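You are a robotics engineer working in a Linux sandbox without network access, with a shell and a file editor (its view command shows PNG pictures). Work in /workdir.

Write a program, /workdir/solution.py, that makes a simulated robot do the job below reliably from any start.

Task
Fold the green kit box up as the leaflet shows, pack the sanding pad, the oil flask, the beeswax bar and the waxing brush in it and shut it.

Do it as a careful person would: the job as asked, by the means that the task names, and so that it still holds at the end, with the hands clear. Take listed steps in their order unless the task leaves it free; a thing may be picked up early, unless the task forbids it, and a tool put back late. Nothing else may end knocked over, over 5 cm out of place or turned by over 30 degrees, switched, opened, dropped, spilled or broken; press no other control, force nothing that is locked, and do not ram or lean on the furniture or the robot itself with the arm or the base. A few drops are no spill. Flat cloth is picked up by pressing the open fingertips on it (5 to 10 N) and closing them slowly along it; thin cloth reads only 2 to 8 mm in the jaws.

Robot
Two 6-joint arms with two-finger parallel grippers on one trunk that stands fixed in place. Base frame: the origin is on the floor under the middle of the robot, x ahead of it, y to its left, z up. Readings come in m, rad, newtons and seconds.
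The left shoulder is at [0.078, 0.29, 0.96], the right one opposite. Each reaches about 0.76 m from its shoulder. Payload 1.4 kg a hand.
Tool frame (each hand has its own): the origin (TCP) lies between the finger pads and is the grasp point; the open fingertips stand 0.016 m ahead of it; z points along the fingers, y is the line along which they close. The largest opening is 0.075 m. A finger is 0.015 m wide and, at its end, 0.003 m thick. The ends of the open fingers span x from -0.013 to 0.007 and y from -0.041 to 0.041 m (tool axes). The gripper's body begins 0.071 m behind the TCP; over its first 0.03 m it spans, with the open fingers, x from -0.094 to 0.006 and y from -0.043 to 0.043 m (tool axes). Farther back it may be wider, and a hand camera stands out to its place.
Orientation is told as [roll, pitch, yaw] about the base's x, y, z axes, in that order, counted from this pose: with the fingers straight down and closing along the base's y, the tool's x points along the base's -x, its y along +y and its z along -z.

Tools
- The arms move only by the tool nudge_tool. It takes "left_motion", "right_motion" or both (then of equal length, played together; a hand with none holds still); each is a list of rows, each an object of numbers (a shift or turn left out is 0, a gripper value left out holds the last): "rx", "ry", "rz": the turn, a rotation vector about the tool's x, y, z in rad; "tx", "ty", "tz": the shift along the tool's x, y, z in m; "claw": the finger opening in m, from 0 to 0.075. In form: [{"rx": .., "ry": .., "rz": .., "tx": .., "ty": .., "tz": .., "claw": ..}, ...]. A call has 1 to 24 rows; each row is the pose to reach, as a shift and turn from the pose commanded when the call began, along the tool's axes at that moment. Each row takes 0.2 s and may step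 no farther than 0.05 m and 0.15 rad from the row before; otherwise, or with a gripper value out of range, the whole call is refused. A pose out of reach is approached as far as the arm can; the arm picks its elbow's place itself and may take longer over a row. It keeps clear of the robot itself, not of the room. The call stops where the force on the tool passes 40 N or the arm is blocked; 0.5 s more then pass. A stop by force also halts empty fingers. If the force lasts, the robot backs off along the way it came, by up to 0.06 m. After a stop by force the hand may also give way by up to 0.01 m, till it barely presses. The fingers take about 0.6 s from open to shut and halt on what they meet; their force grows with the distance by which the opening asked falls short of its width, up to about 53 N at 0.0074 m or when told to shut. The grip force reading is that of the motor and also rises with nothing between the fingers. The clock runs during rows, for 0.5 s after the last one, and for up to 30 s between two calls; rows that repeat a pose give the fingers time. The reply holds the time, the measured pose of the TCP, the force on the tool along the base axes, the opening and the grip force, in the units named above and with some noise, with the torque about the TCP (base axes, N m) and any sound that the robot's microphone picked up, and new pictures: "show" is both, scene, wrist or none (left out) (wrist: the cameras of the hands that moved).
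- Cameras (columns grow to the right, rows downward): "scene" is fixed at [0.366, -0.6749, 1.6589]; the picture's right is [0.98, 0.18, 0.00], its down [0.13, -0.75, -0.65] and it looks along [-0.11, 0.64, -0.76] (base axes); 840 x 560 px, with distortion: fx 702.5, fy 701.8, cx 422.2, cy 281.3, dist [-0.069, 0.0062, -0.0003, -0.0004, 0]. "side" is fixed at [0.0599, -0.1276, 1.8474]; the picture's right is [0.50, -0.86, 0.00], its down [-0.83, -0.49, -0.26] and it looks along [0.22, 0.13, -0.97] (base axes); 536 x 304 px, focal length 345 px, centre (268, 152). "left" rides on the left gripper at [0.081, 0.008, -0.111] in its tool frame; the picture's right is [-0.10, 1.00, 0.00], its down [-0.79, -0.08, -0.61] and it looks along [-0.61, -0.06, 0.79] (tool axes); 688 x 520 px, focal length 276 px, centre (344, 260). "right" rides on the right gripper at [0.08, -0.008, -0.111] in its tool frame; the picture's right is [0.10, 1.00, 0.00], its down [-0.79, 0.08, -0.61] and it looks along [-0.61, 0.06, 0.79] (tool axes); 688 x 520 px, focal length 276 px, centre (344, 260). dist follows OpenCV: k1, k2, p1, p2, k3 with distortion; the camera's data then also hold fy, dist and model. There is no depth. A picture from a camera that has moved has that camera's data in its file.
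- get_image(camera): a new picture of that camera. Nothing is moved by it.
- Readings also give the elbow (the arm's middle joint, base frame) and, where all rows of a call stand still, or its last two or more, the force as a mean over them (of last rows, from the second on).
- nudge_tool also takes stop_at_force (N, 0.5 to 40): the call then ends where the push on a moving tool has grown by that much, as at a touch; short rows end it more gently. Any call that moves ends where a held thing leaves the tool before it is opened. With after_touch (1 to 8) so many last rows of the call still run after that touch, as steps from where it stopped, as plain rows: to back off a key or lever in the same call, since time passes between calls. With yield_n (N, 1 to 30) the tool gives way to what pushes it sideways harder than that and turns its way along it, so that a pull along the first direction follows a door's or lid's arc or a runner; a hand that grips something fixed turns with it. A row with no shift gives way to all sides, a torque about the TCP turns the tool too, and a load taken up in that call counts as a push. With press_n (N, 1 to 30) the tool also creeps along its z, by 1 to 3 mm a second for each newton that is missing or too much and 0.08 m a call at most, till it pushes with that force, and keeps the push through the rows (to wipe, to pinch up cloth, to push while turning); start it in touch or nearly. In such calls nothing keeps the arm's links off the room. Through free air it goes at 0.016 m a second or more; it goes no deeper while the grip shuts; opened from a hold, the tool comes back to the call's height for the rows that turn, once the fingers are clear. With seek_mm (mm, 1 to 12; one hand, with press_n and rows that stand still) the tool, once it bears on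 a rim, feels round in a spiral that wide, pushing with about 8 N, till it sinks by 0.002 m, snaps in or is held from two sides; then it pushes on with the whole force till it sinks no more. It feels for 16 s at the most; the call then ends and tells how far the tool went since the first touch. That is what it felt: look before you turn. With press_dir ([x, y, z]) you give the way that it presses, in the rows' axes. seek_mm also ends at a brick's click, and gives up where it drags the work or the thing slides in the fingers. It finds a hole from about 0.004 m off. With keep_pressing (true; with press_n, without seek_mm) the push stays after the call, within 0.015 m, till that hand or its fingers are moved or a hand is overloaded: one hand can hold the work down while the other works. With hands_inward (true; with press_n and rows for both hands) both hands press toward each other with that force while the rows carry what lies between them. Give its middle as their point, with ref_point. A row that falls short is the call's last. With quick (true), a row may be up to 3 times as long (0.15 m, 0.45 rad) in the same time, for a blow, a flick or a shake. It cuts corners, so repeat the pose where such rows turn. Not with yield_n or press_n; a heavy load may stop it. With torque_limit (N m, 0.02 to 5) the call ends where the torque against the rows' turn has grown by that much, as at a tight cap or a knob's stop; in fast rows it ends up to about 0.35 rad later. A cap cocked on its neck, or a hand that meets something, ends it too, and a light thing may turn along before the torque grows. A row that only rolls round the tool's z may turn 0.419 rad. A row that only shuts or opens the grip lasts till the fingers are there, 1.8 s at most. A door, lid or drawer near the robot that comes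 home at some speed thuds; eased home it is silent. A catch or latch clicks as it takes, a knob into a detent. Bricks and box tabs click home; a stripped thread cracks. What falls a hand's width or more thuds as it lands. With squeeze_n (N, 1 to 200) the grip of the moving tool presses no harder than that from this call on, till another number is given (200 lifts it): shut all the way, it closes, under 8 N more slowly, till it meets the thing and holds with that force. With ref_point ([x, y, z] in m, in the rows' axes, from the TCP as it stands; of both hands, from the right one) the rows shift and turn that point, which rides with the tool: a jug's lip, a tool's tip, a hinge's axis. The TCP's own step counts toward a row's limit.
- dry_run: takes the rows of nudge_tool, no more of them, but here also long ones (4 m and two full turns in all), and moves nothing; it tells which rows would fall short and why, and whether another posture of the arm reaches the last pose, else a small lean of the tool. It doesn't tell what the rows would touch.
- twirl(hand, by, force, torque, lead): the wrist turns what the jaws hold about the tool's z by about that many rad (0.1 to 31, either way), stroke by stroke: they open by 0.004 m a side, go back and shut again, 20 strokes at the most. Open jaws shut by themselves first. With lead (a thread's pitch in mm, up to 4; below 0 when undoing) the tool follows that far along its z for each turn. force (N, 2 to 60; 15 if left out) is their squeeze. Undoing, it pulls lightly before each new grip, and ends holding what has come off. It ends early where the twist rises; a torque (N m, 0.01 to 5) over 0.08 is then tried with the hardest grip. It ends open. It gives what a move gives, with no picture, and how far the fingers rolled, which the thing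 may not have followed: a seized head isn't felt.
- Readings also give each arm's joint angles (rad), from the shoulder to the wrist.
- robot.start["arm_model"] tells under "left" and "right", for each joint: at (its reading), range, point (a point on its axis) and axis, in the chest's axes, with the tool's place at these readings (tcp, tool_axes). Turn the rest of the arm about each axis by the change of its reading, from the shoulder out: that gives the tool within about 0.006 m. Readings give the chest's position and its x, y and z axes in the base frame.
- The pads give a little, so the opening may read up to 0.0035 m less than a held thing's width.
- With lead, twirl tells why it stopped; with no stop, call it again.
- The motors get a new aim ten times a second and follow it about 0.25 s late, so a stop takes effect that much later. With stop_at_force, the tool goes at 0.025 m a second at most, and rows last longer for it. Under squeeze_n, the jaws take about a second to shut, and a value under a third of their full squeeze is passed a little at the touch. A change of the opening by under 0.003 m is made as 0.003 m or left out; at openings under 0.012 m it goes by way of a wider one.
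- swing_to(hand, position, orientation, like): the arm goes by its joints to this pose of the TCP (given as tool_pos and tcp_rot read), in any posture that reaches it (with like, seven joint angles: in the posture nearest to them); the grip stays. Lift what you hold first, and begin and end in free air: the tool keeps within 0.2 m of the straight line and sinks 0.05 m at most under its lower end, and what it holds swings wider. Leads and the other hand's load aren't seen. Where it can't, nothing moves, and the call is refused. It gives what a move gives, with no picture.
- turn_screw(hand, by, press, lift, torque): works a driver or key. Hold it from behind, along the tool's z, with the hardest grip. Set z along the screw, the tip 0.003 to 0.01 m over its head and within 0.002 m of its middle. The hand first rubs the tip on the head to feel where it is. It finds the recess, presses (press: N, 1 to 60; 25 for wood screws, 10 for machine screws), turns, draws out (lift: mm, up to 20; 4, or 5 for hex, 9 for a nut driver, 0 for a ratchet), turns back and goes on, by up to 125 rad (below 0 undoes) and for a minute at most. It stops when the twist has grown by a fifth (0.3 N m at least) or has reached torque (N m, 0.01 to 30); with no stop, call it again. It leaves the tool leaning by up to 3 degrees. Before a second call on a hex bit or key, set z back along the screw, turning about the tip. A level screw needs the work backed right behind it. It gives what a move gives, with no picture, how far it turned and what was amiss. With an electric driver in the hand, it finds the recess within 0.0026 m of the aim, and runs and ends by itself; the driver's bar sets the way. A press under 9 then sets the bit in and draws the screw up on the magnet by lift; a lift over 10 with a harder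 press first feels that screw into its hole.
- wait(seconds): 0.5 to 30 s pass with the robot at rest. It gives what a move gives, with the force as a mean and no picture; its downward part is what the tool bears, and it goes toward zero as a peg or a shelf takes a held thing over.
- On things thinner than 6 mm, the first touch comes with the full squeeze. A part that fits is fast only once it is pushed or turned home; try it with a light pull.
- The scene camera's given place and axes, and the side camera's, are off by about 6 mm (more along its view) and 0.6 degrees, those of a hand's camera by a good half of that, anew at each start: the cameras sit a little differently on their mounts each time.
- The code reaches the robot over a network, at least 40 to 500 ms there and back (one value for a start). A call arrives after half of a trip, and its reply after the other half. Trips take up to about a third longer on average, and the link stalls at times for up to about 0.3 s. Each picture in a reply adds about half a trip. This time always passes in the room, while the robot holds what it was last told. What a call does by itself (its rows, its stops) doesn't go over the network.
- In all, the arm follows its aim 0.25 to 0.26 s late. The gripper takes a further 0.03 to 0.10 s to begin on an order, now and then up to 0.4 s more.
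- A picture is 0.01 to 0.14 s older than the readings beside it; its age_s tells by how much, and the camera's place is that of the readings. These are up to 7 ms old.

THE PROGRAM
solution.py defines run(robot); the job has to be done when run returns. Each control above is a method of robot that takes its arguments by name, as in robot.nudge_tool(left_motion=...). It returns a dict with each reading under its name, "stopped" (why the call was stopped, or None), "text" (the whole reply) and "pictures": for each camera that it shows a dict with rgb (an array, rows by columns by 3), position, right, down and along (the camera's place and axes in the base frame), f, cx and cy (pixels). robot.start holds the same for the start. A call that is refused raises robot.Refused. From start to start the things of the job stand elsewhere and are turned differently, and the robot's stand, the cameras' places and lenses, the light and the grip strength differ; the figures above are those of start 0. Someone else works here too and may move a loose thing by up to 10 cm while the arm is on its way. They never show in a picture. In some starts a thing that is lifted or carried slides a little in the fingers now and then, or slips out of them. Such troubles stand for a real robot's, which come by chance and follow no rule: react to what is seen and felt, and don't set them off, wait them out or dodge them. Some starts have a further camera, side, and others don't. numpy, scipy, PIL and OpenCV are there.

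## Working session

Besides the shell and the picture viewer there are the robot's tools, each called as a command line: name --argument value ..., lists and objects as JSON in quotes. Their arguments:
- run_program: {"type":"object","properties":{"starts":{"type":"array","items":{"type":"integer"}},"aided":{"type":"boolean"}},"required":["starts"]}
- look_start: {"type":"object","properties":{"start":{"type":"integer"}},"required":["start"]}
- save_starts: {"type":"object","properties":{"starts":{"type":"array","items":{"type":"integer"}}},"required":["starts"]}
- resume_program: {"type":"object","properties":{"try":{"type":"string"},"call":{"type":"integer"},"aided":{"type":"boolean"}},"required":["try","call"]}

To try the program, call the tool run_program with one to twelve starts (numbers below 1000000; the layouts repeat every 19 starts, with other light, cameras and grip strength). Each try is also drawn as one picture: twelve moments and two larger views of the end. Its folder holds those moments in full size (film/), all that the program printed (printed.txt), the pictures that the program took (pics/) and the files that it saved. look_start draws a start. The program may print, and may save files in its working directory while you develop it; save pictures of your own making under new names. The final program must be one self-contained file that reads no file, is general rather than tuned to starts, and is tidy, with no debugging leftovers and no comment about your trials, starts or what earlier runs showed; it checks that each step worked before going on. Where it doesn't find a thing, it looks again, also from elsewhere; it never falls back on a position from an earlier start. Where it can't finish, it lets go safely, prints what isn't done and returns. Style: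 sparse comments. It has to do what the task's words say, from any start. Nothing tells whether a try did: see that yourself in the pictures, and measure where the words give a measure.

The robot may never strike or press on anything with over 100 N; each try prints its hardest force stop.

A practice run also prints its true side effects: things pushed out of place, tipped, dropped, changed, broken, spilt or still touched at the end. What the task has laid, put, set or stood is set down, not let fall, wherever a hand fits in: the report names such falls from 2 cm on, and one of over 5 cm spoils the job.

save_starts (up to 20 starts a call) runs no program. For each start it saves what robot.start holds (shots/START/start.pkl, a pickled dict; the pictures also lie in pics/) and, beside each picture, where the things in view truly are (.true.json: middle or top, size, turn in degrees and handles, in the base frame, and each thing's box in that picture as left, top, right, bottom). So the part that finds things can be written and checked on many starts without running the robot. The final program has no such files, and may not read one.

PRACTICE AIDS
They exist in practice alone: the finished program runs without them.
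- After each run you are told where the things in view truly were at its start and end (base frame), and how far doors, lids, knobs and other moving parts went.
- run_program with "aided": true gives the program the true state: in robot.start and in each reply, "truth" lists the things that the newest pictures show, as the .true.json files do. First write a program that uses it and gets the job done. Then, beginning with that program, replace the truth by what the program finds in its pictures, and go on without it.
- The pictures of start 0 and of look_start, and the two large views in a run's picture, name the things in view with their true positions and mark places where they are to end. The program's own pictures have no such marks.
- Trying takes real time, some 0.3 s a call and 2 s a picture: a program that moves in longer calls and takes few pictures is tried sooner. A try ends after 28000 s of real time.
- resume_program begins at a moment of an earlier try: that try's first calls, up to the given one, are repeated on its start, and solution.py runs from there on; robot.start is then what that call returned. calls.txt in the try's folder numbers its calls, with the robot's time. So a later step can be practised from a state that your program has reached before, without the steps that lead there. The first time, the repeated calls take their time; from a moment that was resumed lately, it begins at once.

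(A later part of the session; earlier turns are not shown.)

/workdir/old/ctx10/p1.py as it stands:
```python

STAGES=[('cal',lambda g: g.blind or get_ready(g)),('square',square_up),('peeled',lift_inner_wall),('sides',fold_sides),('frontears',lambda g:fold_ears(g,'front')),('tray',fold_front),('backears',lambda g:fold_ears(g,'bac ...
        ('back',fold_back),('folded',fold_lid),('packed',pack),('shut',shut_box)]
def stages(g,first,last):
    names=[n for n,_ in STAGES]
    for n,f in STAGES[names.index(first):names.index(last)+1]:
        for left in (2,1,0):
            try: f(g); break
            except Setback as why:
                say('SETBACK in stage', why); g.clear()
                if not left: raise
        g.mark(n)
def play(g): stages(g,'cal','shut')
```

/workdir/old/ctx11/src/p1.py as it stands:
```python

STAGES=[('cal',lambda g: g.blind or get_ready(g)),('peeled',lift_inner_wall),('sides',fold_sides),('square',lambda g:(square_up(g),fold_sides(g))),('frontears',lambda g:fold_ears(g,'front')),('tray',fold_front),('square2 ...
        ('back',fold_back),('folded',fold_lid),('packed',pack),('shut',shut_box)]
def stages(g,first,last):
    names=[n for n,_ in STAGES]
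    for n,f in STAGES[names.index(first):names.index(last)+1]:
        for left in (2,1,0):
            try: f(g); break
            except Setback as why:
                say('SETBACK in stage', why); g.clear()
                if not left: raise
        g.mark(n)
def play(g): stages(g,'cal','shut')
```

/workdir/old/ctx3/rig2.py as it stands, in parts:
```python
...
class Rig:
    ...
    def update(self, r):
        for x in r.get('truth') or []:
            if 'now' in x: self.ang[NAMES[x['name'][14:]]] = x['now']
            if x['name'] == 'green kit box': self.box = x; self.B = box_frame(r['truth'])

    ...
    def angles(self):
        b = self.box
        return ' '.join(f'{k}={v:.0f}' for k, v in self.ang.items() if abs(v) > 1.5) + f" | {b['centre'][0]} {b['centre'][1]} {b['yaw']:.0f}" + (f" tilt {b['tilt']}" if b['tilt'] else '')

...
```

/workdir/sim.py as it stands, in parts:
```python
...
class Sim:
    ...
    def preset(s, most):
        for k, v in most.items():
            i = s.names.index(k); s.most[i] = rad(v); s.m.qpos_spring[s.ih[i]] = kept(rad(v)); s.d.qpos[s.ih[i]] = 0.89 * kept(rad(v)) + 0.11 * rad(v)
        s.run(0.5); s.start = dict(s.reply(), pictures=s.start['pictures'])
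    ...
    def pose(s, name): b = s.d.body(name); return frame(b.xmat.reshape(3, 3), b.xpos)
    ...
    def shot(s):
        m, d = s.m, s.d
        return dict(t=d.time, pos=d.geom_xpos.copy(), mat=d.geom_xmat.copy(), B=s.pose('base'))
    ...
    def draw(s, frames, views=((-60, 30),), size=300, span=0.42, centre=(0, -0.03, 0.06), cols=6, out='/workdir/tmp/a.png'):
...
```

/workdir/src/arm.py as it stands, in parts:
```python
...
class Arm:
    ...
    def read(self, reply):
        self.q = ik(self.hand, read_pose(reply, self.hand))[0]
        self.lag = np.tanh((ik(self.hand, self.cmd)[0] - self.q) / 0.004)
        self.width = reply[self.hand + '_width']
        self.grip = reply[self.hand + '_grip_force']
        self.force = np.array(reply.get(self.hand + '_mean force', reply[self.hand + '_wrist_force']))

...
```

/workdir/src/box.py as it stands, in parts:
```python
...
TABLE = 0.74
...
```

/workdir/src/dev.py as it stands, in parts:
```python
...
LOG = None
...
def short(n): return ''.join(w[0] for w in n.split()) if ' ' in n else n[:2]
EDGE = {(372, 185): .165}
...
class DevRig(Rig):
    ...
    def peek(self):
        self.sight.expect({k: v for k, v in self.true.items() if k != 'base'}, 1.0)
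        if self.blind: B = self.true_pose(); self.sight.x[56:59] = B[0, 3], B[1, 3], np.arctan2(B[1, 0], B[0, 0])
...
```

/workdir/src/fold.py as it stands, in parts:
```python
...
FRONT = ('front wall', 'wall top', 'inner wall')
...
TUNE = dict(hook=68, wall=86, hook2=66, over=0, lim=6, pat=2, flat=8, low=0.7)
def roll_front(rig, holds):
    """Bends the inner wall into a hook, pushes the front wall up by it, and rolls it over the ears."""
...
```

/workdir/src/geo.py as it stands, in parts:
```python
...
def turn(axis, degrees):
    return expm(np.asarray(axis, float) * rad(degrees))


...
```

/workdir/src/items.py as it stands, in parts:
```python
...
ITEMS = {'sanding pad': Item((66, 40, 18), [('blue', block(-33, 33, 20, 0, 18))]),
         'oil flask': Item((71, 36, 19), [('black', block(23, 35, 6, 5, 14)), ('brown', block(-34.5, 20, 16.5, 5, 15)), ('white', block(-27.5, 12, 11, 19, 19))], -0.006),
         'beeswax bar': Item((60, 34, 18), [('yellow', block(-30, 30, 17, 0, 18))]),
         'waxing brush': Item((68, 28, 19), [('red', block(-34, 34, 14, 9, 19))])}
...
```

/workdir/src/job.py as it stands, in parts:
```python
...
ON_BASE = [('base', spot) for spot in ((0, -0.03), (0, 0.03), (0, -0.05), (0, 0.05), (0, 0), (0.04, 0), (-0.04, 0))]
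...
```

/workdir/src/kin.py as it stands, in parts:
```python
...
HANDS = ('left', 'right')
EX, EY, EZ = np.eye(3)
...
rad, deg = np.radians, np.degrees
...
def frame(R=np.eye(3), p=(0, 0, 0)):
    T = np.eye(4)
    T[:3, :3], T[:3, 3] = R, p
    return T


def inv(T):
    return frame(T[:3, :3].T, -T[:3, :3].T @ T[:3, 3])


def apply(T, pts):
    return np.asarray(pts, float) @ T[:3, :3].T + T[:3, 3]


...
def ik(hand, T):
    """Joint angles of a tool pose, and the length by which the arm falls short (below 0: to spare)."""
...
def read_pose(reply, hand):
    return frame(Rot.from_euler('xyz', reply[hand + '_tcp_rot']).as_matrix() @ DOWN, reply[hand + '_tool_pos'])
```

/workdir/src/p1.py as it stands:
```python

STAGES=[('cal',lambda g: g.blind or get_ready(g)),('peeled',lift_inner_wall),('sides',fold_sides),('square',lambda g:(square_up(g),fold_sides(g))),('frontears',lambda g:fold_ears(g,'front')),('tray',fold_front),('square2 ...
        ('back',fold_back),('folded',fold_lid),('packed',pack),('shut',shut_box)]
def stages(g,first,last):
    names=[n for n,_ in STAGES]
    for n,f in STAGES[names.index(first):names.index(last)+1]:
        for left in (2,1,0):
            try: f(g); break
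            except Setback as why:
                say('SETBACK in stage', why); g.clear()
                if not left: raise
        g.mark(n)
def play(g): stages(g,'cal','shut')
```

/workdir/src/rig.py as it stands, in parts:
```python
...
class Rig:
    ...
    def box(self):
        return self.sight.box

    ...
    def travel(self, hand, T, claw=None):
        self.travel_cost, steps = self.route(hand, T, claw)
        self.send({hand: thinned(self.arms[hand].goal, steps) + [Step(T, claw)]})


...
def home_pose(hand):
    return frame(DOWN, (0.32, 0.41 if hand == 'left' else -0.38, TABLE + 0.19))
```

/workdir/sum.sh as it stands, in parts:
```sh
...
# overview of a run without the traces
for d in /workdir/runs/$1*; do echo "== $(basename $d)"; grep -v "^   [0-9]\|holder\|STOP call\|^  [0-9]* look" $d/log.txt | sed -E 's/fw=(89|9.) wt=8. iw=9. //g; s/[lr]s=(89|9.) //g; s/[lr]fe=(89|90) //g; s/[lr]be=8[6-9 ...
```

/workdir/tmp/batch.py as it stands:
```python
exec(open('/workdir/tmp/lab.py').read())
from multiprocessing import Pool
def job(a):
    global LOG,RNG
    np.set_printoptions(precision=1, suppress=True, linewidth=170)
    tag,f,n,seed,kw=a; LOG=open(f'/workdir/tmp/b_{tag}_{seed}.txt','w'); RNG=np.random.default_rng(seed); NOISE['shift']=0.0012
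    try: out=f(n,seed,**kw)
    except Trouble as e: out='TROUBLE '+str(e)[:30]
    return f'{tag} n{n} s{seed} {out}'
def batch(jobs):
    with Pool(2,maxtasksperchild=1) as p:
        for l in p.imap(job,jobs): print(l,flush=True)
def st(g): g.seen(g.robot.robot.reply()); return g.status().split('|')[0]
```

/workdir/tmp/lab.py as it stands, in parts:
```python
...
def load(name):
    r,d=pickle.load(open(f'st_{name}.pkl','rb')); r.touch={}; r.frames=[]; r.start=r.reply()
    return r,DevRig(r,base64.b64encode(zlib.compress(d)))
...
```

```bash
cd /workdir; export OMP_NUM_THREADS=1 OPENBLAS_NUM_THREADS=1
cat > tmp/rl.py <<'E'
exec(open('/workdir/tmp/batch.py').read())
def most(k): return (k+14.4)/0.65
def setup(seed,sides=(82,90),spread=.3,zerr=0.0015):
    n=(12,9,14,5)[seed%4]
    R=np.random.default_rng(seed); s=R.uniform(1-spread,1+spread,3); sd=R.uniform(*sides,2)
    r=sim.Sim(n,seed=seed,strength=dict(zip(FRONT,s)))
    r.d.qpos[:7]=np.r_[R.uniform(.385,.405),R.uniform(.12,.15),.7415,1,0,0,0]
    for k in ITEMS: r.d.qpos[r.m.jnt_qposadr[r.m.body(k).jntadr[0]]+1]-=0.1
    w=np.clip(0.45+1.2*(s[2]-s[1]),0.1,0.8)
    r.preset({'left side':most(sd[0]),'right side':most(sd[1]),'left front ear':155,'right front ear':155,'wall top':46*w,'inner wall':46*(1-w)}); g=DevRig(r); g.peek(); g.leaflet=frame(turn(EY,33),(sim.EDGE[n]+0.37,0.05,TABLE))
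    for h in HANDS: g.travel(h,home_pose(h))
    g.arms['left'].x[15]+=R.normal(0,zerr)
    return r,g,f'{s.round(2).tolist()} {sd.round().tolist()}'
def contacts(r,only=('finger',)):
    import mujoco
    B=inv(r.pose('base')); out={}
    for i,c in enumerate(r.d.contact):
        a,b=r.m.geom(c.geom1).name,r.m.geom(c.geom2).name
        if 'table' in (a,b) or 'right f' in a+b and 'finger' in a+b and 'base' in a+b: continue
        f=np.zeros(6); mujoco.mj_contactForce(r.m,r.d,i,f)
        if f[0]>0.3: out.setdefault((a,b),[]).append((f[0],apply(B,c.pos)*1000))
    return '; '.join(f"{short(a) if 'finger' not in a else a[0]+a.split('finger')[1]}-{short(b) if 'finger' not in b else b[0]+b.split('finger')[1]} {sum(x[0] for x in v):.0f}N@{(sum(x[0]*x[1] for x in v)/sum(x[0] for x in v)).round().astype(int).tolist()}" for (a,b),v in out.items())
E
cat > tmp/t1.py <<'E'
exec(open('/workdir/tmp/rl.py').read())
r,g,d=setup(5); print(d); LOG=open('/dev/null','w')
def trace(h,s):
    t=g.true
    if s.box and sum(s.box.angles[k] for k in FRONT)>140: print('/'.join(f'{s.box.angles[k]:.0f}' for k in FRONT),'/'.join(f'{t[k]:.0f}' for k in FRONT+('left side','right side','left front ear','right front ear')),contacts(r)); r.frames.append(r.shot())
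g.trace=trace
try: roll_front(g,ON_BASE)
except Trouble as e: print(e)
r.draw(r.frames[::3][:6],views=((0,0),(-60,30)),size=250,span=0.22,centre=(0,0.06,0.06))
E
python3 tmp/t1.py | cut -c1-250
```

```text
[1.18, 1.18, 1.01] [84.0, 82.0]
79/26/40 78/8/58/75/74/86/86 iw-l-1_16 4N@[-55, 50, 86]
86/27/41 84/8/61/75/74/88/88 iw-l-1_16 4N@[-55, 41, 80]
86/28/49 87/9/64/75/74/90/91 lfe-iw 5N@[65, 72, 60]; rfe-iw 6N@[-66, 72, 60]; iw-l-1_16 6N@[-55, 37, 76]
87/28/57 89/9/67/75/75/94/95 lfe-iw 13N@[65, 69, 60]; rfe-iw 9N@[-65, 68, 60]; iw-l-1_16 7N@[-50, 32, 72]
87/29/64 92/8/70/75/75/98/99 ls-fw 0N@[93, 72, 11]; lfe-iw 25N@[65, 66, 59]; rfe-iw 19N@[-65, 65, 60]; iw-l-1_16 11N@[-55, 29, 68]
87/29/64 92/8/71/76/75/98/100 ls-fw 1N@[93, 72, 11]; fw-lfe 1N@[93, 71, 52]; lfe-iw 29N@[65, 66, 59]; rs-fw 1N@[-93, 72, 11]; rfe-iw 21N@[-65, 65, 59]; iw-l-1_16 11N@[-55, 28, 68]
87/29/64 92/8/72/76/75/99/101 ls-fw 1N@[93, 72, 11]; fw-lfe 1N@[93, 71, 52]; lfe-iw 31N@[65, 66, 59]; rs-fw 1N@[-93, 72, 11]; rfe-iw 22N@[-65, 65, 59]; iw-l-1_16 12N@[-55, 28, 67]
87/31/72 92/7/75/76/75/99/102 ls-fw 2N@[93, 72, 11]; fw-lfe 1N@[93, 70, 52]; lfe-iw 37N@[64, 66, 59]; rs-fw 1N@[-93, 72, 11]; rfe-iw 35N@[-65, 64, 59]; fw-l1_16 7N@[-61, 74, 40]; iw-l-1_16 16N@[-50, 28, 65]
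87/34/77 93/5/80/76/76/100/103 ls-fw 4N@[93, 72, 11]; fw-lfe 7N@[93, 70, 52]; lfe-iw 66N@[64, 65, 59]; rs-fw 3N@[-93, 72, 11]; rfe-iw 69N@[-65, 63, 59]; fw-l1_16 7N@[-60, 73, 43]; iw-l-1_16 26N@[-50, 30, 62]
87/37/82 93/5/84/76/76/101/104 ls-fw 5N@[93, 72, 11]; fw-lfe 12N@[93, 70, 52]; lfe-iw 85N@[64, 65, 59]; rs-fw 5N@[-93, 72, 11]; fw-rfe 0N@[-93, 72, 7]; rfe-iw 95N@[-65, 62, 59]; fw-l1_16 18N@[-55, 73, 44]; iw-l-1_16 36N@[-50, 30, 59]
88/41/88 93/3/86/76/76/100/104 ls-fw 5N@[93, 72, 11]; fw-lfe 18N@[93, 70, 52]; lfe-iw 84N@[64, 65, 59]; rs-fw 4N@[-93, 72, 11]; rfe-iw 93N@[-65, 62, 59]; fw-l1_16 35N@[-55, 73, 47]; iw-l-1_16 38N@[-50, 30, 59]
88/44/93 94/2/88/77/77/103/108 ls-fw 10N@[93, 72, 12]; fw-lfe 21N@[93, 69, 52]; lfe-iw 84N@[65, 60, 58]; rs-fw 10N@[-93, 72, 12]; fw-rfe 2N@[-93, 72, 7]; rfe-iw 83N@[-65, 59, 58]; fw-l1_16 50N@[-55, 72, 50]; iw-l-1_16 52N@[-50, 31, 58]
88/52/94 94/2/88/77/77/106/110 ls-fw 18N@[93, 72, 12]; fw-lfe 24N@[93, 69, 52]; lfe-iw 68N@[65, 58, 58]; rs-fw 18N@[-93, 72, 12]; fw-rfe 3N@[-93, 72, 8]; rfe-iw 127N@[-65, 56, 58]; fw-l1_16 35N@[-50, 72, 51]; wt-l1_16 9N@[-54, 72, 53]; iw-l-1_16 70N@
89/61/93 94/3/87/77/78/107/111 ls-fw 22N@[93, 72, 12]; fw-lfe 36N@[93, 69, 52]; lfe-iw 73N@[65, 57, 58]; rs-fw 25N@[-93, 72, 12]; fw-rfe 4N@[-93, 72, 8]; rfe-iw 128N@[-65, 56, 58]; fw-l1_16 32N@[-50, 71, 52]; wt-l1_16 19N@[-55, 71, 53]; iw-l-1_16 74N
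89/71/92 94/5/88/77/78/107/112 ls-fw 24N@[93, 72, 12]; fw-lfe 30N@[93, 69, 52]; lfe-iw 97N@[65, 57, 58]; rs-fw 29N@[-93, 72, 12]; fw-rfe 4N@[-93, 72, 8]; rfe-iw 89N@[-65, 54, 57]; fw-l1_16 5N@[-50, 71, 53]; wt-l1_16 51N@[-50, 71, 53]; iw-l-1_16 72N@[
the left hand did not go where it was told
```

View /workdir/tmp/a.png

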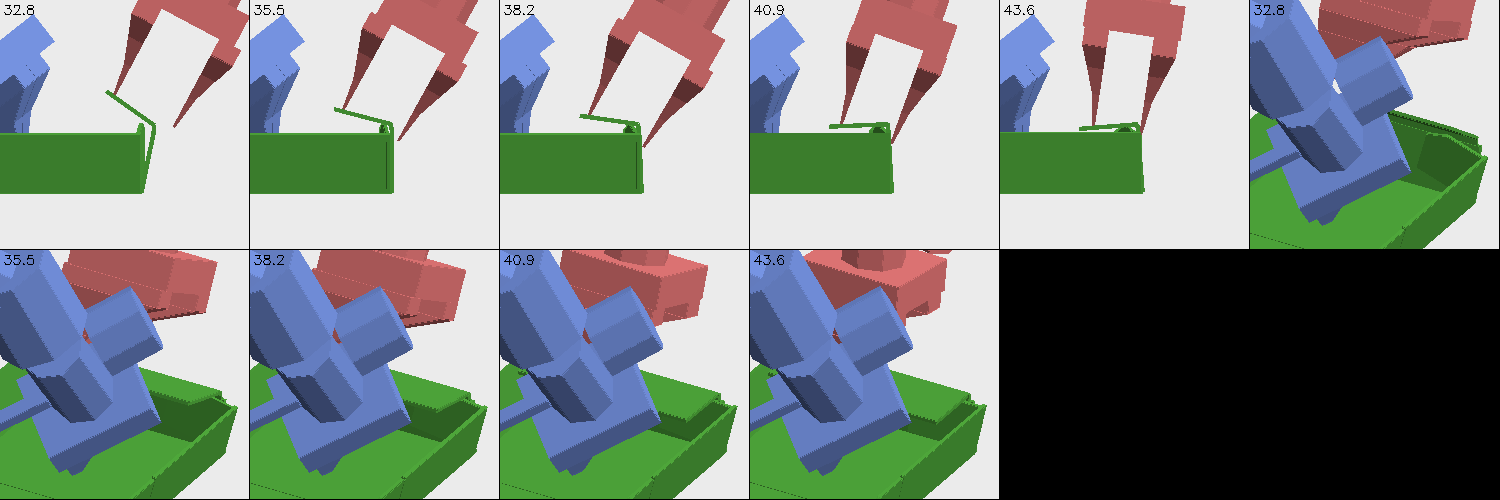

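```bash
cd /workdir; export OMP_NUM_THREADS=1 OPENBLAS_NUM_THREADS=1
sed -i 's|def most(k): return (k+14.4)/0.65|def most(k): return (0.89*k+14.4)/0.54|' tmp/rl.py
sed -i "s/if np.linalg.norm(r\[h + '_wrist_force'\]) > 38: print.*/if np.linalg.norm(r[h + '_wrist_force']) > 38: s.forced = True/" sim.py
cat > tmp/b1.py <<'E'
exec(open('/workdir/tmp/rl.py').read())
def f(n,seed,sides=(82,90),spread=.3,**U):
    TUNE.update(U); r,g,d=setup(seed,sides,spread)
    rows=[]; tr=g.trace
    def trace(h,s_):
        tr(h,s_); t=g.true; e=max(t['left front ear'],t['right front ear']); F=-g.arms[h].load(g.arms[h].spring-g.arms[h].q)[2]
        rows.append((F,'/'.join(f'{t[k]:.0f}' for k in FRONT)+(f'e{e:.0f}' if e>94 else '')+(f'F{F:.0f}' if F>9 else '')))
    g.trace=trace; m=[]; g.mark=lambda n:m.append(len(rows))
    try: roll_front(g,ON_BASE)
    except Trouble as e: rows.append((0,'TROUBLE'))
    k=m[0] if m else len(rows)
    return f'{d} {"OK" if r.latched else "--"} maxF {max(x[0] for x in rows[:k]):.0f} '+' '.join(x[1] for x in rows[:k][::-4][::-1][-5:])+' > '+rows[-1][1]
batch([(t,f,0,i,U) for t,U in eval(sys.argv[1]).items() for i in range(int(sys.argv[2]))])
E
time python3 tmp/b1.py "dict(a=dict(sides=(78,82)),b=dict(sides=(82,86)),c=dict(sides=(86,90)))" 8 | cut -c1-150
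```

```text
a n0 s0 [1.08, 0.86, 0.72] [78.0, 81.0] -- maxF 20 85/12/61 91/10/82e95F11 91/14/102F15 90/15/123F20 90/16/137F18 > 77/23/157F27
a n0 s1 [1.01, 1.27, 0.79] [82.0, 79.0] -- maxF 22 70/2/66 90/2/82 91/6/105F15 90/8/125F22 91/11/136F20 > 80/21/158e96F28
a n0 s2 [0.86, 0.88, 1.19] [78.0, 80.0] OK maxF 17 71/58/3 91/67/5e107 90/92/13e102F14 89/99/50F12 91/90/91F11 > 90/92/87F22
a n0 s3 [0.75, 0.84, 1.18] [80.0, 78.0] OK maxF 19 68/60/3 86/71/5e104 85/95/12e101F14 89/100/50 91/91/91F11 > 90/92/86F22
a n0 s4 [1.27, 1.01, 1.29] [78.0, 80.0] OK maxF 15 66/60/5 85/70/7e103 83/91/22F13 89/99/50F12 91/90/91F11 > 89/92/84F22
a n0 s5 [1.18, 1.18, 1.01] [79.0, 78.0] OK maxF 18 78/8/59 85/10/84 90/10/115 90/20/121F17 90/23/134F15 > 90/86/91F28
a n0 s6 [1.02, 0.91, 0.92] [79.0, 82.0] OK maxF 13 67/48/20 86/55/28e97 84/82/40 88/92/60 91/90/92F11 > 89/92/86F22
a n0 s7 [1.08, 1.24, 1.17] [79.0, 79.0] -- maxF 23 72/14/52 89/17/68 91/12/96F19 90/11/121F23 91/11/131F20 > 90/14/133F31
b n0 s0 [1.08, 0.86, 0.72] [82.0, 85.0] -- maxF 16 85/12/61 88/12/93 90/14/118F9 89/26/121F16 91/42/136F13 > 90/45/124F29
b n0 s1 [1.01, 1.27, 0.79] [86.0, 83.0] -- maxF 19 87/2/69 90/2/101 90/8/121F10 90/12/129F19 91/17/143F17 > 90/45/124F30
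b n0 s2 [0.86, 0.88, 1.19] [82.0, 84.0] OK maxF 15 71/58/3 89/71/6e100 88/97/14e94F10 90/101/46F15 91/91/91F12 > 90/92/87F23
b n0 s3 [0.75, 0.84, 1.18] [84.0, 82.0] OK maxF 14 76/61/3 84/84/5e97 88/97/25F10 90/101/47F13 91/91/91F10 > 89/93/87F22
b n0 s4 [1.27, 1.01, 1.29] [82.0, 84.0] OK maxF 14 64/63/5 81/77/7 82/88/28F11 89/99/49F12 91/90/91F11 > 89/92/84F22
b n0 s5 [1.18, 1.18, 1.01] [83.0, 82.0] OK maxF 13 84/9/62 84/10/95 89/10/123 90/13/134F13 91/46/133F11 > 90/87/90F26
b n0 s6 [1.02, 0.91, 0.92] [83.0, 86.0] OK maxF 12 76/48/20 84/71/24 87/90/35 89/96/57F11 91/90/92F9 > 89/92/86F22
b n0 s7 [1.08, 1.24, 1.17] [83.0, 83.0] -- maxF 19 81/13/52 89/17/78 91/20/105F11 89/25/118F19 90/25/133F16 > 90/53/116F29
c n0 s0 [1.08, 0.86, 0.72] [86.0, 89.0] OK maxF 12 77/12/59 87/12/85 86/12/117 90/12/141F10 91/45/134F12 > 90/89/88F26
c n0 s1 [1.01, 1.27, 0.79] [90.0, 87.0] -- maxF 15 71/2/66 90/2/82 90/3/116 90/4/143F9 91/44/136F14 > 90/47/124F30
c n0 s2 [0.86, 0.88, 1.19] [86.0, 88.0] OK maxF 15 71/58/3 89/72/5 88/97/16 90/100/47F15 91/91/91F12 > 90/92/87F23
c n0 s3 [0.75, 0.84, 1.18] [88.0, 86.0] OK maxF 14 77/60/3 84/84/5 88/96/25F10 90/100/48F13 91/90/91F11 > 89/93/86F22
c n0 s4 [1.27, 1.01, 1.29] [86.0, 88.0] OK maxF 14 67/59/5 84/74/6 82/90/22F12 89/99/49F12 91/91/91F11 > 89/92/84F22
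c n0 s5 [1.18, 1.18, 1.01] [87.0, 86.0] OK maxF 13 78/8/58 85/10/85 85/10/117 90/9/139F11 91/45/135F11 > 90/87/90F28
c n0 s6 [1.02, 0.91, 0.92] [87.0, 90.0] OK maxF 12 76/50/20 83/74/22 86/87/41 89/97/61F10 91/89/92F10 > 89/92/86F22
c n0 s7 [1.08, 1.24, 1.17] [87.0, 87.0] OK maxF 12 82/13/51 90/18/76 90/24/106 90/24/132F9 91/45/134F11 > 90/86/89F26
real	4m31.166s
user	7m50.291s
sys	0m1.008s
```

```bash
cd /workdir; grep -n -B3 -A3 "row 2 (right hand): the force" runs/044_start15/log.txt runs/044_start11/log.txt | grep -v SETBACK | cut -c1-190 | sed -E 's/runs.044_//; s/ +/ /g' | head -20; python3 - <<'E'
import pickle,numpy as np
np.set_printoptions(precision=1,suppress=True)
for s,a,b in ((15,283,296),(11,322,334)):
    rec,_=pickle.load(open(f'/workdir/runs/044_start{s}/record.pkl','rb'))
    for r in rec:
        if a<=r['call']<=b: print(s,r['call'],list(r['rows']),len(list(r['rows'].values())[0]),np.array(r['reply']['left_wrist_force']),np.array(r['reply']['right_wrist_force']),(np.array(r['reply']['right_tool_pos'])*1000).round(),r['reply']['stopped'] and r['reply']['stopped'][:30])
E
```

```text
start15/log.txt-224- 289 l fw:90 wt:90 iw:90 err [-0.8 -0.9 -2.3] load [ 0.2 0.2 -1.8] w 14/16 g 4 fw=90 wt=56 iw=121 ls=88 lfe=90 rs=88 rfe=90 | 0.403 0.081 179
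start15/log.txt-225- 290 l fw:90 wt:90 iw:90 err [-0.9 -0.3 1.2] load [ 0.6 0.8 -0.1] w 10/16 g 35 fw=91 wt=58 iw=122 bw=2 ls=88 lfe=90 rs=88 rfe=90 | 0.403 0.081 179 tilt 2
start15/log.txt-226-MARK rolled 290 t 481.4 fw=91 wt=58 iw=122 bw=2 ls=88 lfe=90 rs=88 rfe=90 | 0.403 0.081 179 tilt 2
start15/log.txt:227: STOPPED stopped in row 2 (right hand): the force on the tool passed its limit at 40 N (the readings are from after the stop); the commanded pose is now the mea
start15/log.txt-228- STOP call 291 left rows 8 q [-25.9 40. 100.1 46.7 -5. -28.4] last [-20.3 55.5 79.2 70.2 7.6 -20.9]
start15/log.txt-230- SWING left None
start15/log.txt-231- SWING right None
start15/log.txt-232-=> 307 fw=53 wt=30 iw=71 ls=76 lfe=83 rs=78 rfe=86 | 0.403 0.086 178 || m -1 v3 pose [-3. -0.5] 0.8 wt:8/30 iw:99/71 rfe:66/86 BADEST
--
start11/log.txt-261- 331 l fw:90 wt:90 iw:90 err [ 1. -1.3 1.3] load [ 0.1 -0.1 0.2] w 16/16 g 0 wt=7 iw=3 ls=80 lfe=84 rs=72 rfe=88 | 0.431 0.135 -172
start11/log.txt-262- 332 l fw:90 wt:90 iw:90 err [ 1.5 -4. 7.2] load [ 0.2 0.5 -1.4] w 3/16 g 35 wt=7 iw=3 bw=2 ls=80 lfe=84 rs=72 rfe=94 | 0.431 0.135 -172 tilt 1
start11/log.txt-263-MARK rolled 332 t 560.6 wt=7 iw=3 bw=2 ls=80 lfe=84 rs=72 rfe=94 | 0.431 0.135 -172 tilt 1
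start11/log.txt:264: STOPPED stopped in row 2 (right hand): the force on the tool passed its limit at 40 N (the readings are from after the stop); the commanded pose is now the mea
start11/log.txt-265- STOP call 333 left rows 8 q [-17. 39.6 100.2 46. -3.6 -25.9] last [-10.9 55.2 79.9 69.2 9.7 -20.5]
start11/log.txt-267- SWING left None
start11/log.txt-268- SWING right None
start11/log.txt-269-=> 345 wt=7 iw=3 ls=80 lfe=84 rs=72 rfe=85 | 0.431 0.135 -172 || m 7 v1 pose [-6.6 4.8] -0.3 iw:14/3 BADEST
15 283 ['left'] 1 [ 0.7  3.3 22.8] [-2.1 -3.7 20.1] [391.  38. 748.] None
15 284 ['left'] 1 [-2.7  4.4 24.6] [-2.4 -3.6 21.7] [391.  38. 748.] None
15 285 ['left'] 1 [ 1.4 -0.7  4.7] [-3.4 -3.7 20.6] [391.  38. 748.] None
15 286 ['left'] 1 [-2.4  1.4 -0.6] [-2.8 -3.7 21.1] [391.  38. 748.] None
15 287 ['left'] 1 [-4.2  2.3  0.6] [-2.1 -3.7 20.3] [391.  38. 748.] None
15 288 ['left'] 1 [-1.   0.3  0.6] [ 0.5 -0.7  0.3] [394.  43. 754.] stopped in row 1 (left hand): 
15 289 ['left', 'right'] 4 [ 1.3 -0.4  4.9] [-0.3 -0.7 19.2] [392.  39. 748.] None
15 290 ['left'] 5 [ 3.8  0.  -3.1] [-0.8 -1.4 20. ] [392.  38. 749.] None
15 291 ['left'] 8 [ 3.7 -2.7  0.5] [0.7 0.1 0.5] [395.  43. 754.] stopped in row 2 (right hand):
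15 292 ['left'] 3 [ 3.1 -2.2  1.3] [ 0.8 -1.   0.3] [395.  42. 753.] None
15 293 ['left'] 3 [ 0.1  0.9 -2.8] [-1.1 -0.5  1. ] [395.  42. 753.] None
15 294 ['right'] 3 [ 0.1  0.7 -1.9] [-0.9 -0.7  1.3] [396.  41. 753.] None
15 295 ['right'] 3 [ 0.5  0.4 -2.1] [ 3.5  2.5 -1.8] [385.  20. 803.] None
11 322 ['left'] 1 [-0.1  1.2 -0.7] [ 1.6 -0.1 18. ] [435. 107. 755.] None
11 323 ['left'] 1 [-2.   1.3  0.2] [ 2.1 -0.6 17.3] [435. 107. 755.] None
11 324 ['left'] 1 [-3.   1.4  1.1] [ 0.6 -0.3 17. ] [435. 107. 755.] None
11 325 ['left'] 1 [-4.3  1.5 -0.4] [ 0.7 -0.5 17.6] [435. 107. 755.] None
11 326 ['left'] 1 [-3.4  1.6  0.5] [ 0.  -0.4 16.8] [435. 107. 755.] None
11 327 ['left'] 1 [-4.4  1.8  1. ] [ 1.  -0.2 18.2] [435. 107. 755.] None
11 328 ['left'] 1 [-4.5  2.1  0.5] [ 1.  -0.1 17.7] [435. 107. 755.] None
11 329 ['left'] 1 [-3.8  1.9  2.4] [ 1.  -0.4 17.8] [435. 107. 755.] None
11 330 ['left'] 1 [-4.7  1.5  1.4] [ 0.4 -0.3 18.7] [435. 107. 755.] None
11 331 ['left'] 1 [-4.2  2.7  2. ] [ 1.  -0.6 18.4] [435. 107. 755.] None
11 332 ['left'] 5 [-1.2  1.4 -1.7] [ 0.8 -1.5 18.7] [435. 107. 756.] None
11 333 ['left'] 8 [ 5.3 -1.2 -2. ] [-0.3 -0.1  0.4] [438. 109. 760.] stopped in row 2 (right hand):
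11 334 ['left'] 3 [ 1.1  0.1 -0.7] [-2.4 -0.8  0.7] [438. 108. 760.] None
```

```bash
cd /workdir; for s in 2 3 5 7 10; do echo "== $s"; awk '/raise the back wall/{on=1} on{print} /^=>/{if(on){exit}}' runs/044_start$s/log.txt | grep -v "holder\|SWING\|STOP call" | sed -E 's/fw=(89|9.) wt=8. iw=9. //g; s/[lr]be=8. //g; s/[lr]s=(89|9.) //g; s/[lr]fe=(89|90) //g; s/ +/ /g; s/\[ /[/g; s/pose.*//' | cut -c1-150 | awk 'NR==1 || NR>5'; done
```

```text
== 2
r raise the back wall ((0, 36, 0, -40, 0, 1), ('base', (0, -0.03), 130, 38, 225)) cost 1.1 reach 0.1 {'items': -1}
 422 r err [-1.8 -2. 3. ] load [1.9 3.9 -1.2] w 30/30 g 0 fl=15 | 0.380 0.154 180
 423 r err [-0.9 -2.5 1.6] load [1.1 3. -0.3] w 30/30 g 0 fl=16 | 0.380 0.154 180
 424 r err [-0.7 -2. 1.6] load [0.8 2.9 -0.1] w 30/30 g 0 fl=16 | 0.380 0.154 180
 425 r bw:3 fl:34 err [-0.4 -1. -3.2] load [0.9 1.7 1.5] w 6/6 g 2 bw=2 li=3 fl=24 | 0.380 0.154 180
 426 r bw:60 li:4 fl:12 err [-2. 7.8 -9.5] load [-0.3 2. 0.6] w 6/6 g 1 bw=52 li=14 fl=18 | 0.380 0.154 180
SETBACK the right hand fell short of a 
=> 458 bw=35 fl=16 | 0.378 0.286 178 || m 0 v3 
== 3
r raise the back wall ((0, 36, -15, -60, 0, 1), ('base', (0, -0.03), 129, 38, 225)) cost 1.4 reach 0.0 {'box': -2}
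 380 r err [-2.6 0.8 -2.4] load [0.8 0. 2.1] w 30/30 g 0 fl=16 | 0.441 0.115 -180
 381 r err [-3. -0.2 0. ] load [1.5 0.5 2.4] w 30/30 g 0 fl=16 | 0.441 0.115 -180
 382 r err [-2.7 -0.5 -0.2] load [1.6 0.7 2.4] w 30/30 g 0 fl=16 | 0.441 0.114 -180
 383 r bw:3 fl:34 err [-2.5 0.7 -2.9] load [2.3 0.7 2.3] w 6/6 g 1 bw=2 li=3 fl=24 | 0.441 0.114 -180
 384 r bw:60 li:4 fl:12 err [2.6 8.4 -3.8] load [1.7 2.7 -1.8] w 6/6 g 1 bw=54 li=13 fl=17 | 0.441 0.114 -180
SETBACK the right hand fell short of a 
TROUBLE the box is not to be seen
END 421 708.2 bw=36 fl=18 | 0.449 0.231 177
== 5
r raise the back wall ((-0.03, 36, -15, -40, 0, 1), ('base', (0, -0.03), 133, 38, 225)) cost 1.2 reach 0.0 {}
 391 r err [-5.4 -0.6 -2. ] load [1.5 1.6 1.7] w 30/30 g 0 fl=16 | 0.413 0.158 -177
 392 r err [-2.6 0.1 -1.4] load [1.6 1.3 2.3] w 30/30 g 0 fl=16 | 0.413 0.158 -177
 393 r err [-1.5 0.3 -1.1] load [1.2 0.9 2.5] w 30/30 g 0 fl=16 | 0.413 0.158 -177
 394 r bw:3 fl:34 err [0.3 -2.6 -2.3] load [2.4 2.7 1.8] w 6/6 g 0 bw=2 li=2 fl=23 | 0.413 0.158 -177
 395 r bw:60 li:4 fl:12 err [2.2 8.5 -4.1] load [0.6 2.5 -0.4] w 6/6 g 1 bw=51 li=16 fl=19 | 0.413 0.158 -177
SETBACK the right hand fell short of a 
=> 427 bw=40 li=12 fl=12 | 0.422 0.284 170 || m 0 v3 
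== 7
r raise the back wall ((-0.05, 36, -15, -60, 0, 1), ('base', (0, 0.05), 95, 46, 270)) cost 4.4 reach 0.3 {'items': -3}
 411 r err [-0.6 0.6 4.4] load [2.3 3.9 -2.8] w 30/30 g 0 fw=90 wt=94 iw=86 fl=13 lbe=77 | 0.407 0.214 178
 412 r err [0.7 -2.1 2.9] load [1.9 4.4 -2.8] w 30/30 g 0 fw=90 wt=94 iw=86 fl=15 lbe=77 | 0.407 0.214 178
 413 r err [0.5 -1.5 3. ] load [1.5 3.7 -2.5] w 30/30 g 0 fw=90 wt=94 iw=86 fl=15 lbe=77 | 0.407 0.214 178
 414 r bw:3 fl:34 err [-2.5 -2.1 -4.6] load [0.6 0.3 2.3] w 6/6 g 2 fw=90 wt=94 iw=86 bw=2 li=3 fl=25 lbe=77 | 0.407 0.214 178
 415 r bw:60 li:4 err [-3.5 -4. -16.7] load [2.1 2.8 -1.2] w 6/6 g 1 fw=90 wt=94 iw=86 bw=14 li=58 fl=18 lbe=77 | 0.407 0.214 178 tilt 1
SETBACK the right hand fell short of a 
=> 428 fw=90 wt=93 iw=86 li=42 fl=15 lbe=77 | 0.407 0.214 178 || m 7 v1 
== 10
r raise the back wall ((0, 36, 0, -40, 0, 1), None) cost -1.8 reach 0.0 {}
 517 r err [-5.2 0.3 -0.3] load [0.1 0.5 1.3] w 30/30 g 0 fl=15 | 0.391 0.124 179
 518 r err [-2.1 0.2 -2. ] load [0.2 0.5 1.3] w 30/30 g 0 fl=16 | 0.391 0.124 179
 519 r err [-2.2 0.7 -1.8] load [0.5 0.2 1.5] w 30/30 g 0 fl=16 | 0.391 0.124 179
 520 r bw:3 fl:34 err [-1.4 1.3 1.2] load [1.1 0.2 1. ] w 6/6 g 2 bw=3 li=4 fl=22 | 0.391 0.123 179
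 521 r bw:60 li:4 fl:12 err [-2.7 2.7 -2. ] load [-0.4 1.5 1.1] w 6/6 g 0 bw=52 li=4 fl=20 | 0.392 0.123 179
 522 r bw:94 li:4 fl:0 err [-2.3 4.1 -2.3] load [2. 2.1 -5.2] w 6/6 g 2 bw=89 li=10 fl=9 lbe=90 rbe=90 | 0.392 0.123 179
 523 r bw:20 li:4 fl:26 err [0.7 6.2 3.2] load [0.1 -1.3 2.8] w 6/6 g 1 bw=27 fl=17 | 0.392 0.123 179
 524 r fl:36 err [2.4 0.7 4.6] load [0.8 2.1 -0.8] w 6/6 g 3 bw=5 li=-2 fl=23 | 0.393 0.123 179
=> 528 bw=22 fl=17 | 0.393 0.122 179 || m 9 v0 
```

```bash
cd /workdir; cat tmp/fs.py; python3 - <<'E'
import pickle,numpy as np,re
exec(open('/workdir/src/kin.py').read())
np.set_printoptions(precision=1,suppress=True)
for s in (2,3,5,7):
    rec,_=pickle.load(open(f'/workdir/runs/044_start{s}/record.pkl','rb'))
    for r in rec:
        t=r['reply']['text']
        if 'out of reach' in t and r['call']>380: 
            m=re.search(r'(\w+) hand out of reach.*',t); row=int(re.search(r'row (\d+)',m[0])[1]); h=m[1]
            print(s,r['call'],m[0][:230]); print('   ',len(r['rows'][h]),deg(ik(h,r['rows'][h][row-1][0])[0]),ik(h,r['rows'][h][row-1][0])[1], deg(ik('left',read_pose(r['reply'],'left'))[0]))
E
python3 tmp/fs.py 044 2>&1 | tail -12 | cut -c1-200
```

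```text
exec(open('/workdir/tmp/off.py').read())
for d in sorted(glob.glob(f'/workdir/runs/{sys.argv[1]}*')):
    rec,_=pickle.load(open(d+'/record.pkl','rb')); cmd={}; low=[]
    for r in rec:
        m=re.search(r'(\w+) hand out of reach.*?row (\d+).*?short by ([\d.]+) m and ([\d.]+) rad', r['reply']['text'])
        k=int(m[2])-1 if m else -1
        now={**cmd,**{h:v[k][0] for h,v in r['rows'].items()}}
        if len(now)==2:
            S={h:arm_spheres(h,T,r['reply'][h+'_width'],ik(h,T)[0]) for h,T in now.items()}
            A={h:arm_spheres(h,T,r['reply'][h+'_width'],ik(h,T)[0]) for h in HANDS for T in [read_pose(r['reply'],h)]}
            g=gaps_between(S['left'],S['right']).min()
            if m: print(d[-7:],r['call'],m[1],m[3],m[4],'cc %.0f'%(g*1000),'ca %.0f %.0f'%(gaps_between(S['left'],A['right']).min()*1000,gaps_between(A['left'],S['right']).min()*1000),'stand %.0f'%(1000*stand_gap(S[m[1]])),deg(ik(m[1],now[m[1]])[0]).round(), re.search(r'out of reach.*',r['reply']['text'])[0][:150])
            elif not r['reply']['stopped']: low.append((round(g*1000),round(1000*min(gaps_between(S['left'],A['right']).min(),gaps_between(A['left'],S['right']).min()))))
        cmd=now if not r['reply']['stopped'] else {h:read_pose(r['reply'],h) for h in HANDS}
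    print(d[-7:],'lowest ok',sorted(low)[:4],'ca',sorted(l[1] for l in low)[:3])
2 427 right hand out of reach, approached as far as the arm can: row 7 (row 7: the arm would meet the other arm; short by 0.02 m and 0.087 rad)
    7 [61.3 55.5 30.5 78.1 36.4 52.7] -0.005457887903566105 [-16.7  28.3 138.  -18.9  19.6 -16.7]
2 429 right hand out of reach, approached as far as the arm can: row 1 (row 1: the arm would meet the other arm; short by 0.017 m and 0.0 rad)
    3 [62.4 61.5 13.8 90.4 39.5 53.9] 0.0017890147262895062 [-16.7  28.3 138.  -18.9  19.6 -16.7]
3 385 right hand out of reach, approached as far as the arm can: row 7 (row 7: the arm would meet the other arm; short by 0.017 m and 0.07 rad)
    7 [57.4 33.4 79.9 25.5 46.4 35.8] -0.08349276489355595 [-21.9  36.5 121.6 -13.7  16.  -19.1]
3 387 right hand out of reach, approached as far as the arm can: row 1 (row 1: the arm would meet the other arm; short by 0.017 m and 0.017 rad)
    3 [59.  31.7 77.1 30.6 50.  36.8] -0.07665427001773023 [-22.   36.5 121.6 -13.7  16.  -19.1]
5 396 right hand out of reach, approached as far as the arm can: row 7 (row 7: the arm would meet the other arm; short by 0.015 m and 0.07 rad)
    7 [60.2 53.3 34.7 72.1 33.8 46.3] -0.008505888768311765 [-14.6  30.8 132.4 -17.   19.  -23.7]
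5 398 right hand out of reach, approached as far as the arm can: row 1 (row 1: the arm would meet the other arm; short by 0.013 m and 0.0 rad)
    3 [61.3 61.4 13.8 86.6 36.6 47.1] 0.002693730188216781 [-14.7  30.8 132.4 -17.1  18.9 -23.9]
7 416 right hand out of reach, approached as far as the arm can: row 7 (row 7: the arm can't take that pose from this posture; short by 0.004 m and 0.017 rad)
    7 [73.  68.2 15.5 79.7 60.5 58.3] -5.1660031928302264e-05 [17.6 49.2 97.3 44.7 52.6 16.5]
start18 lowest ok [(1, 2), (25, 20), (30, 27), (30, 27)] ca [-5, -4, -4]
_start2 427 right 0.02 0.087 cc 19 ca 44 19 stand 83 [61. 56. 31. 78. 36. 53.] out of reach, approached as far as the arm can: row 7 (row 7: the arm would meet the other arm; short by 0.02 m and 0.087
_start2 429 right 0.017 0.0 cc 16 ca 41 18 stand 95 [62. 61. 14. 90. 39. 54.] out of reach, approached as far as the arm can: row 1 (row 1: the arm would meet the other arm; short by 0.017 m and 0.0 r
_start2 lowest ok [(17, 17), (19, 19), (23, 22), (23, 23)] ca [-17, -1, -1]
_start3 385 right 0.017 0.07 cc 24 ca 47 6 stand 94 [57. 33. 80. 25. 46. 36.] out of reach, approached as far as the arm can: row 7 (row 7: the arm would meet the other arm; short by 0.017 m and 0.07 
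_start3 387 right 0.017 0.017 cc 24 ca 46 15 stand 97 [59. 32. 77. 31. 50. 37.] out of reach, approached as far as the arm can: row 1 (row 1: the arm would meet the other arm; short by 0.017 m and 0.0
_start3 lowest ok [(12, 10), (13, 14), (15, -21), (26, 23)] ca [-21, -8, -7]
_start5 396 right 0.015 0.07 cc 23 ca 47 20 stand 90 [60. 53. 35. 72. 34. 46.] out of reach, approached as far as the arm can: row 7 (row 7: the arm would meet the other arm; short by 0.015 m and 0.07
_start5 398 right 0.013 0.0 cc 22 ca 47 22 stand 104 [61. 61. 14. 87. 37. 47.] out of reach, approached as far as the arm can: row 1 (row 1: the arm would meet the other arm; short by 0.013 m and 0.0 
_start5 lowest ok [(4, 8), (10, 8), (17, 18), (21, 11)] ca [-3, 1, 1]
_start7 416 right 0.004 0.017 cc 16 ca 14 13 stand 14 [73. 68. 15. 80. 61. 58.] out of reach, approached as far as the arm can: row 7 (row 7: the arm can't take that pose from this posture; short by 0
_start7 lowest ok [(14, 13), (14, 14), (21, 20), (22, 22)] ca [-12, -12, -5]
```

```bash
cd /workdir; export OMP_NUM_THREADS=1 OPENBLAS_NUM_THREADS=1; cat tmp/off.py; cat tmp/cover.py; cat tmp/cov.sh
```

```text
# offline: load a checkpoint
import sys,glob,os; os.chdir('/workdir/tmp')
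for f in 'kin arm box geo eye items rig survey fold place pack shut job dev'.split():
    if os.path.exists(f'/workdir/src/{f}.py'): exec(compile(open(f'/workdir/src/{f}.py').read(), f, 'exec'))
def ck(run,mark):
    g=DevRig.__new__(DevRig); restore(g, zlib.decompress(base64.b64decode(open(glob.glob(f'/workdir/runs/{run}*/ck_{mark}_*.txt')[0]).read()))); return g
def why(g,hand,steps,rival=None):
    for s in steps:
        c,q=g.reach_cost(hand,s.T); r=g.room_cost(hand,s,q,rival); print(f'  reach {c:.1f} room {r:.1f}',deg(q).round(),{k:round(v*1000) for k,v in g.tight.items() if v<0})
class Ideal:
    """a robot that goes exactly where it's told"""
    class Refused(Exception): pass
    def __init__(s,g): s.g=g; s.w={h:g.arms[h].width for h in HANDS}; s.calls=0; s.rows=0
    def reply(s):
        r=dict(stopped=None,text='click',time=0)
        for h,a in s.g.arms.items():
            T=fk(h,a.aim); r.update({h+'_tool_pos':T[:3,3],h+'_tcp_rot':Rot.from_matrix(T[:3,:3]@DOWN.T).as_euler('xyz'),h+'_width':s.w[h],h+"_grip_force":0,h+"_joint angles":[0]*7,h+'_wrist_force':np.zeros(3)})
        return r
    def nudge_tool(s,**k):
        s.calls+=1
        for h in HANDS:
            for w in k.get(h+'_motion') or []: s.w[h]=w.get('claw',s.w[h]) if k.get('squeeze_n',99)>20 else 0.035 if k['squeeze_n']==20 else s.w[h]; s.rows+=1
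        return s.reply()
    def wait(s,**k): return s.reply()
    def swing_to(s,**k): return s.reply()
def dry(g):
    g.robot=Ideal(g); g.look=lambda *c:1.0; g.snap=lambda *c:None; g.mark=lambda n:None; g.sounds=[]; g.record=[]
def fresh(n):
    """a rig at a start, with the box found"""
    f=f'/workdir/tmp/fresh_{n}.pkl'
    if os.path.exists(f): return restore(DevRig.__new__(DevRig),open(f,'rb').read())
    class R: start=pickle.load(open(f'/workdir/shots/{n}/start.pkl','rb')); Refused=Exception
    g=DevRig(R)
    P=[g.sight.prepare(c,d) for c,d in R.start['pictures'].items()]
    find_box(g,P); g.leaflet=find_leaflet(g,P)
    import json
    for p in glob.glob(f'/workdir/shots/{n}/pics/*.true.json'):
        d=json.load(open(p)); g.seen(dict(text='',truth=d if isinstance(d,list) else d['things']))
    open(f,'wb').write(dump(g)); return g
exec(open('/workdir/tmp/off.py').read()); exec(open('/workdir/src/p1.py').read())
def inspect(rig,choices,*a): pass
def find_items(rig,names): pass
def see_items(rig,hand,names): return {k:rig.items[k] for k in names}
def seek_box(rig): pass
import json
def truth(n):
    return {x['name']:x for f in glob.glob(f'/workdir/shots/{n}/pics/*.true.json') for x in json.load(open(f))['things']}
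out=[]
def say(*a):
    s=' '.join(map(str,a)); log.write(s+'\n')
    m=re.match(r'([lr]) (.*?) \(.*cost (-?[\d.]+)',s)
    if m and 'carry' not in s: out.append(m[1].upper()+('^' if 'lift' in m[2] else '')+''.join(w[0] for w in m[2].split()[2:] or [m[2]])+(f':{float(m[3]):.0f}' if float(m[3])>7 else ''))
    if 'carry' in s and 'cost' in s: out.append(s[0].upper()+s.split()[3][:2]+('' if re.search(r'\[ *-?41\. +(23|-31)\.\]',s) else '*')+':%.0f'%float(s.split()[-1]))
    if 'GOAL' in s: out.append('G%s%s'%(a[1].round(),a[2]))
    if 'TRAVEL' in s: out.append('T'+s.split()[-1])
    if 'SETBACK' in s: out.append('[SB]')
first,last=sys.argv[1].split('-')
for n in map(int,sys.argv[2:]):
    log=open(f'/workdir/tmp/cov_{n}.txt','w'); out.clear(); t=time.time()
    names=[a for a,_ in STAGES]
    g=fresh(n) if first=='peeled' else restore(DevRig.__new__(DevRig),open(f'/workdir/tmp/cov_{n}_{names[names.index(first)-1]}.pkl','rb').read())
    dry(g); g.verbose=False; g.blind=True; g.held_state=lambda:None; g.errors=lambda:''; g.reply=g.robot.reply()
    def mark(name):
        keep={k:g.__dict__.pop(k) for k in list(g.__dict__) if callable(g.__dict__[k])}
        open(f'/workdir/tmp/cov_{n}_{name}.pkl','wb').write(dump(g)); g.__dict__.update(keep)
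    g.mark=mark; g.peek=lambda:None
    try:
        if first=='peeled':
            t_=truth(n); g.items={k:frame(turn(EZ,t_[k]['yaw']),(*t_[k]['centre'][:2],TABLE)) for k in ITEMS}; ys=np.r_[rim(g.box)[:,1],[F[1,3] for F in g.items.values()]]; g.span=ys.min(),ys.max()
            for h in HANDS: g.travel(h,home_pose(h))
        stages(g,first,last)
    except Trouble as e: out.append('!! '+str(e))
    print(n,f'{time.time()-t:.0f}s',' '.join(out),flush=True)
#!/bin/bash
cd /workdir/tmp; export OMP_NUM_THREADS=1 OPENBLAS_NUM_THREADS=1; r=$1; shift
echo ${@:-0 1 2 3 4 5 6 7 8 9 10 11 12 13 14 15 16 17 18} | xargs -n1 -P2 python3 cover.py $r 2>&1 | sort -n -s
```

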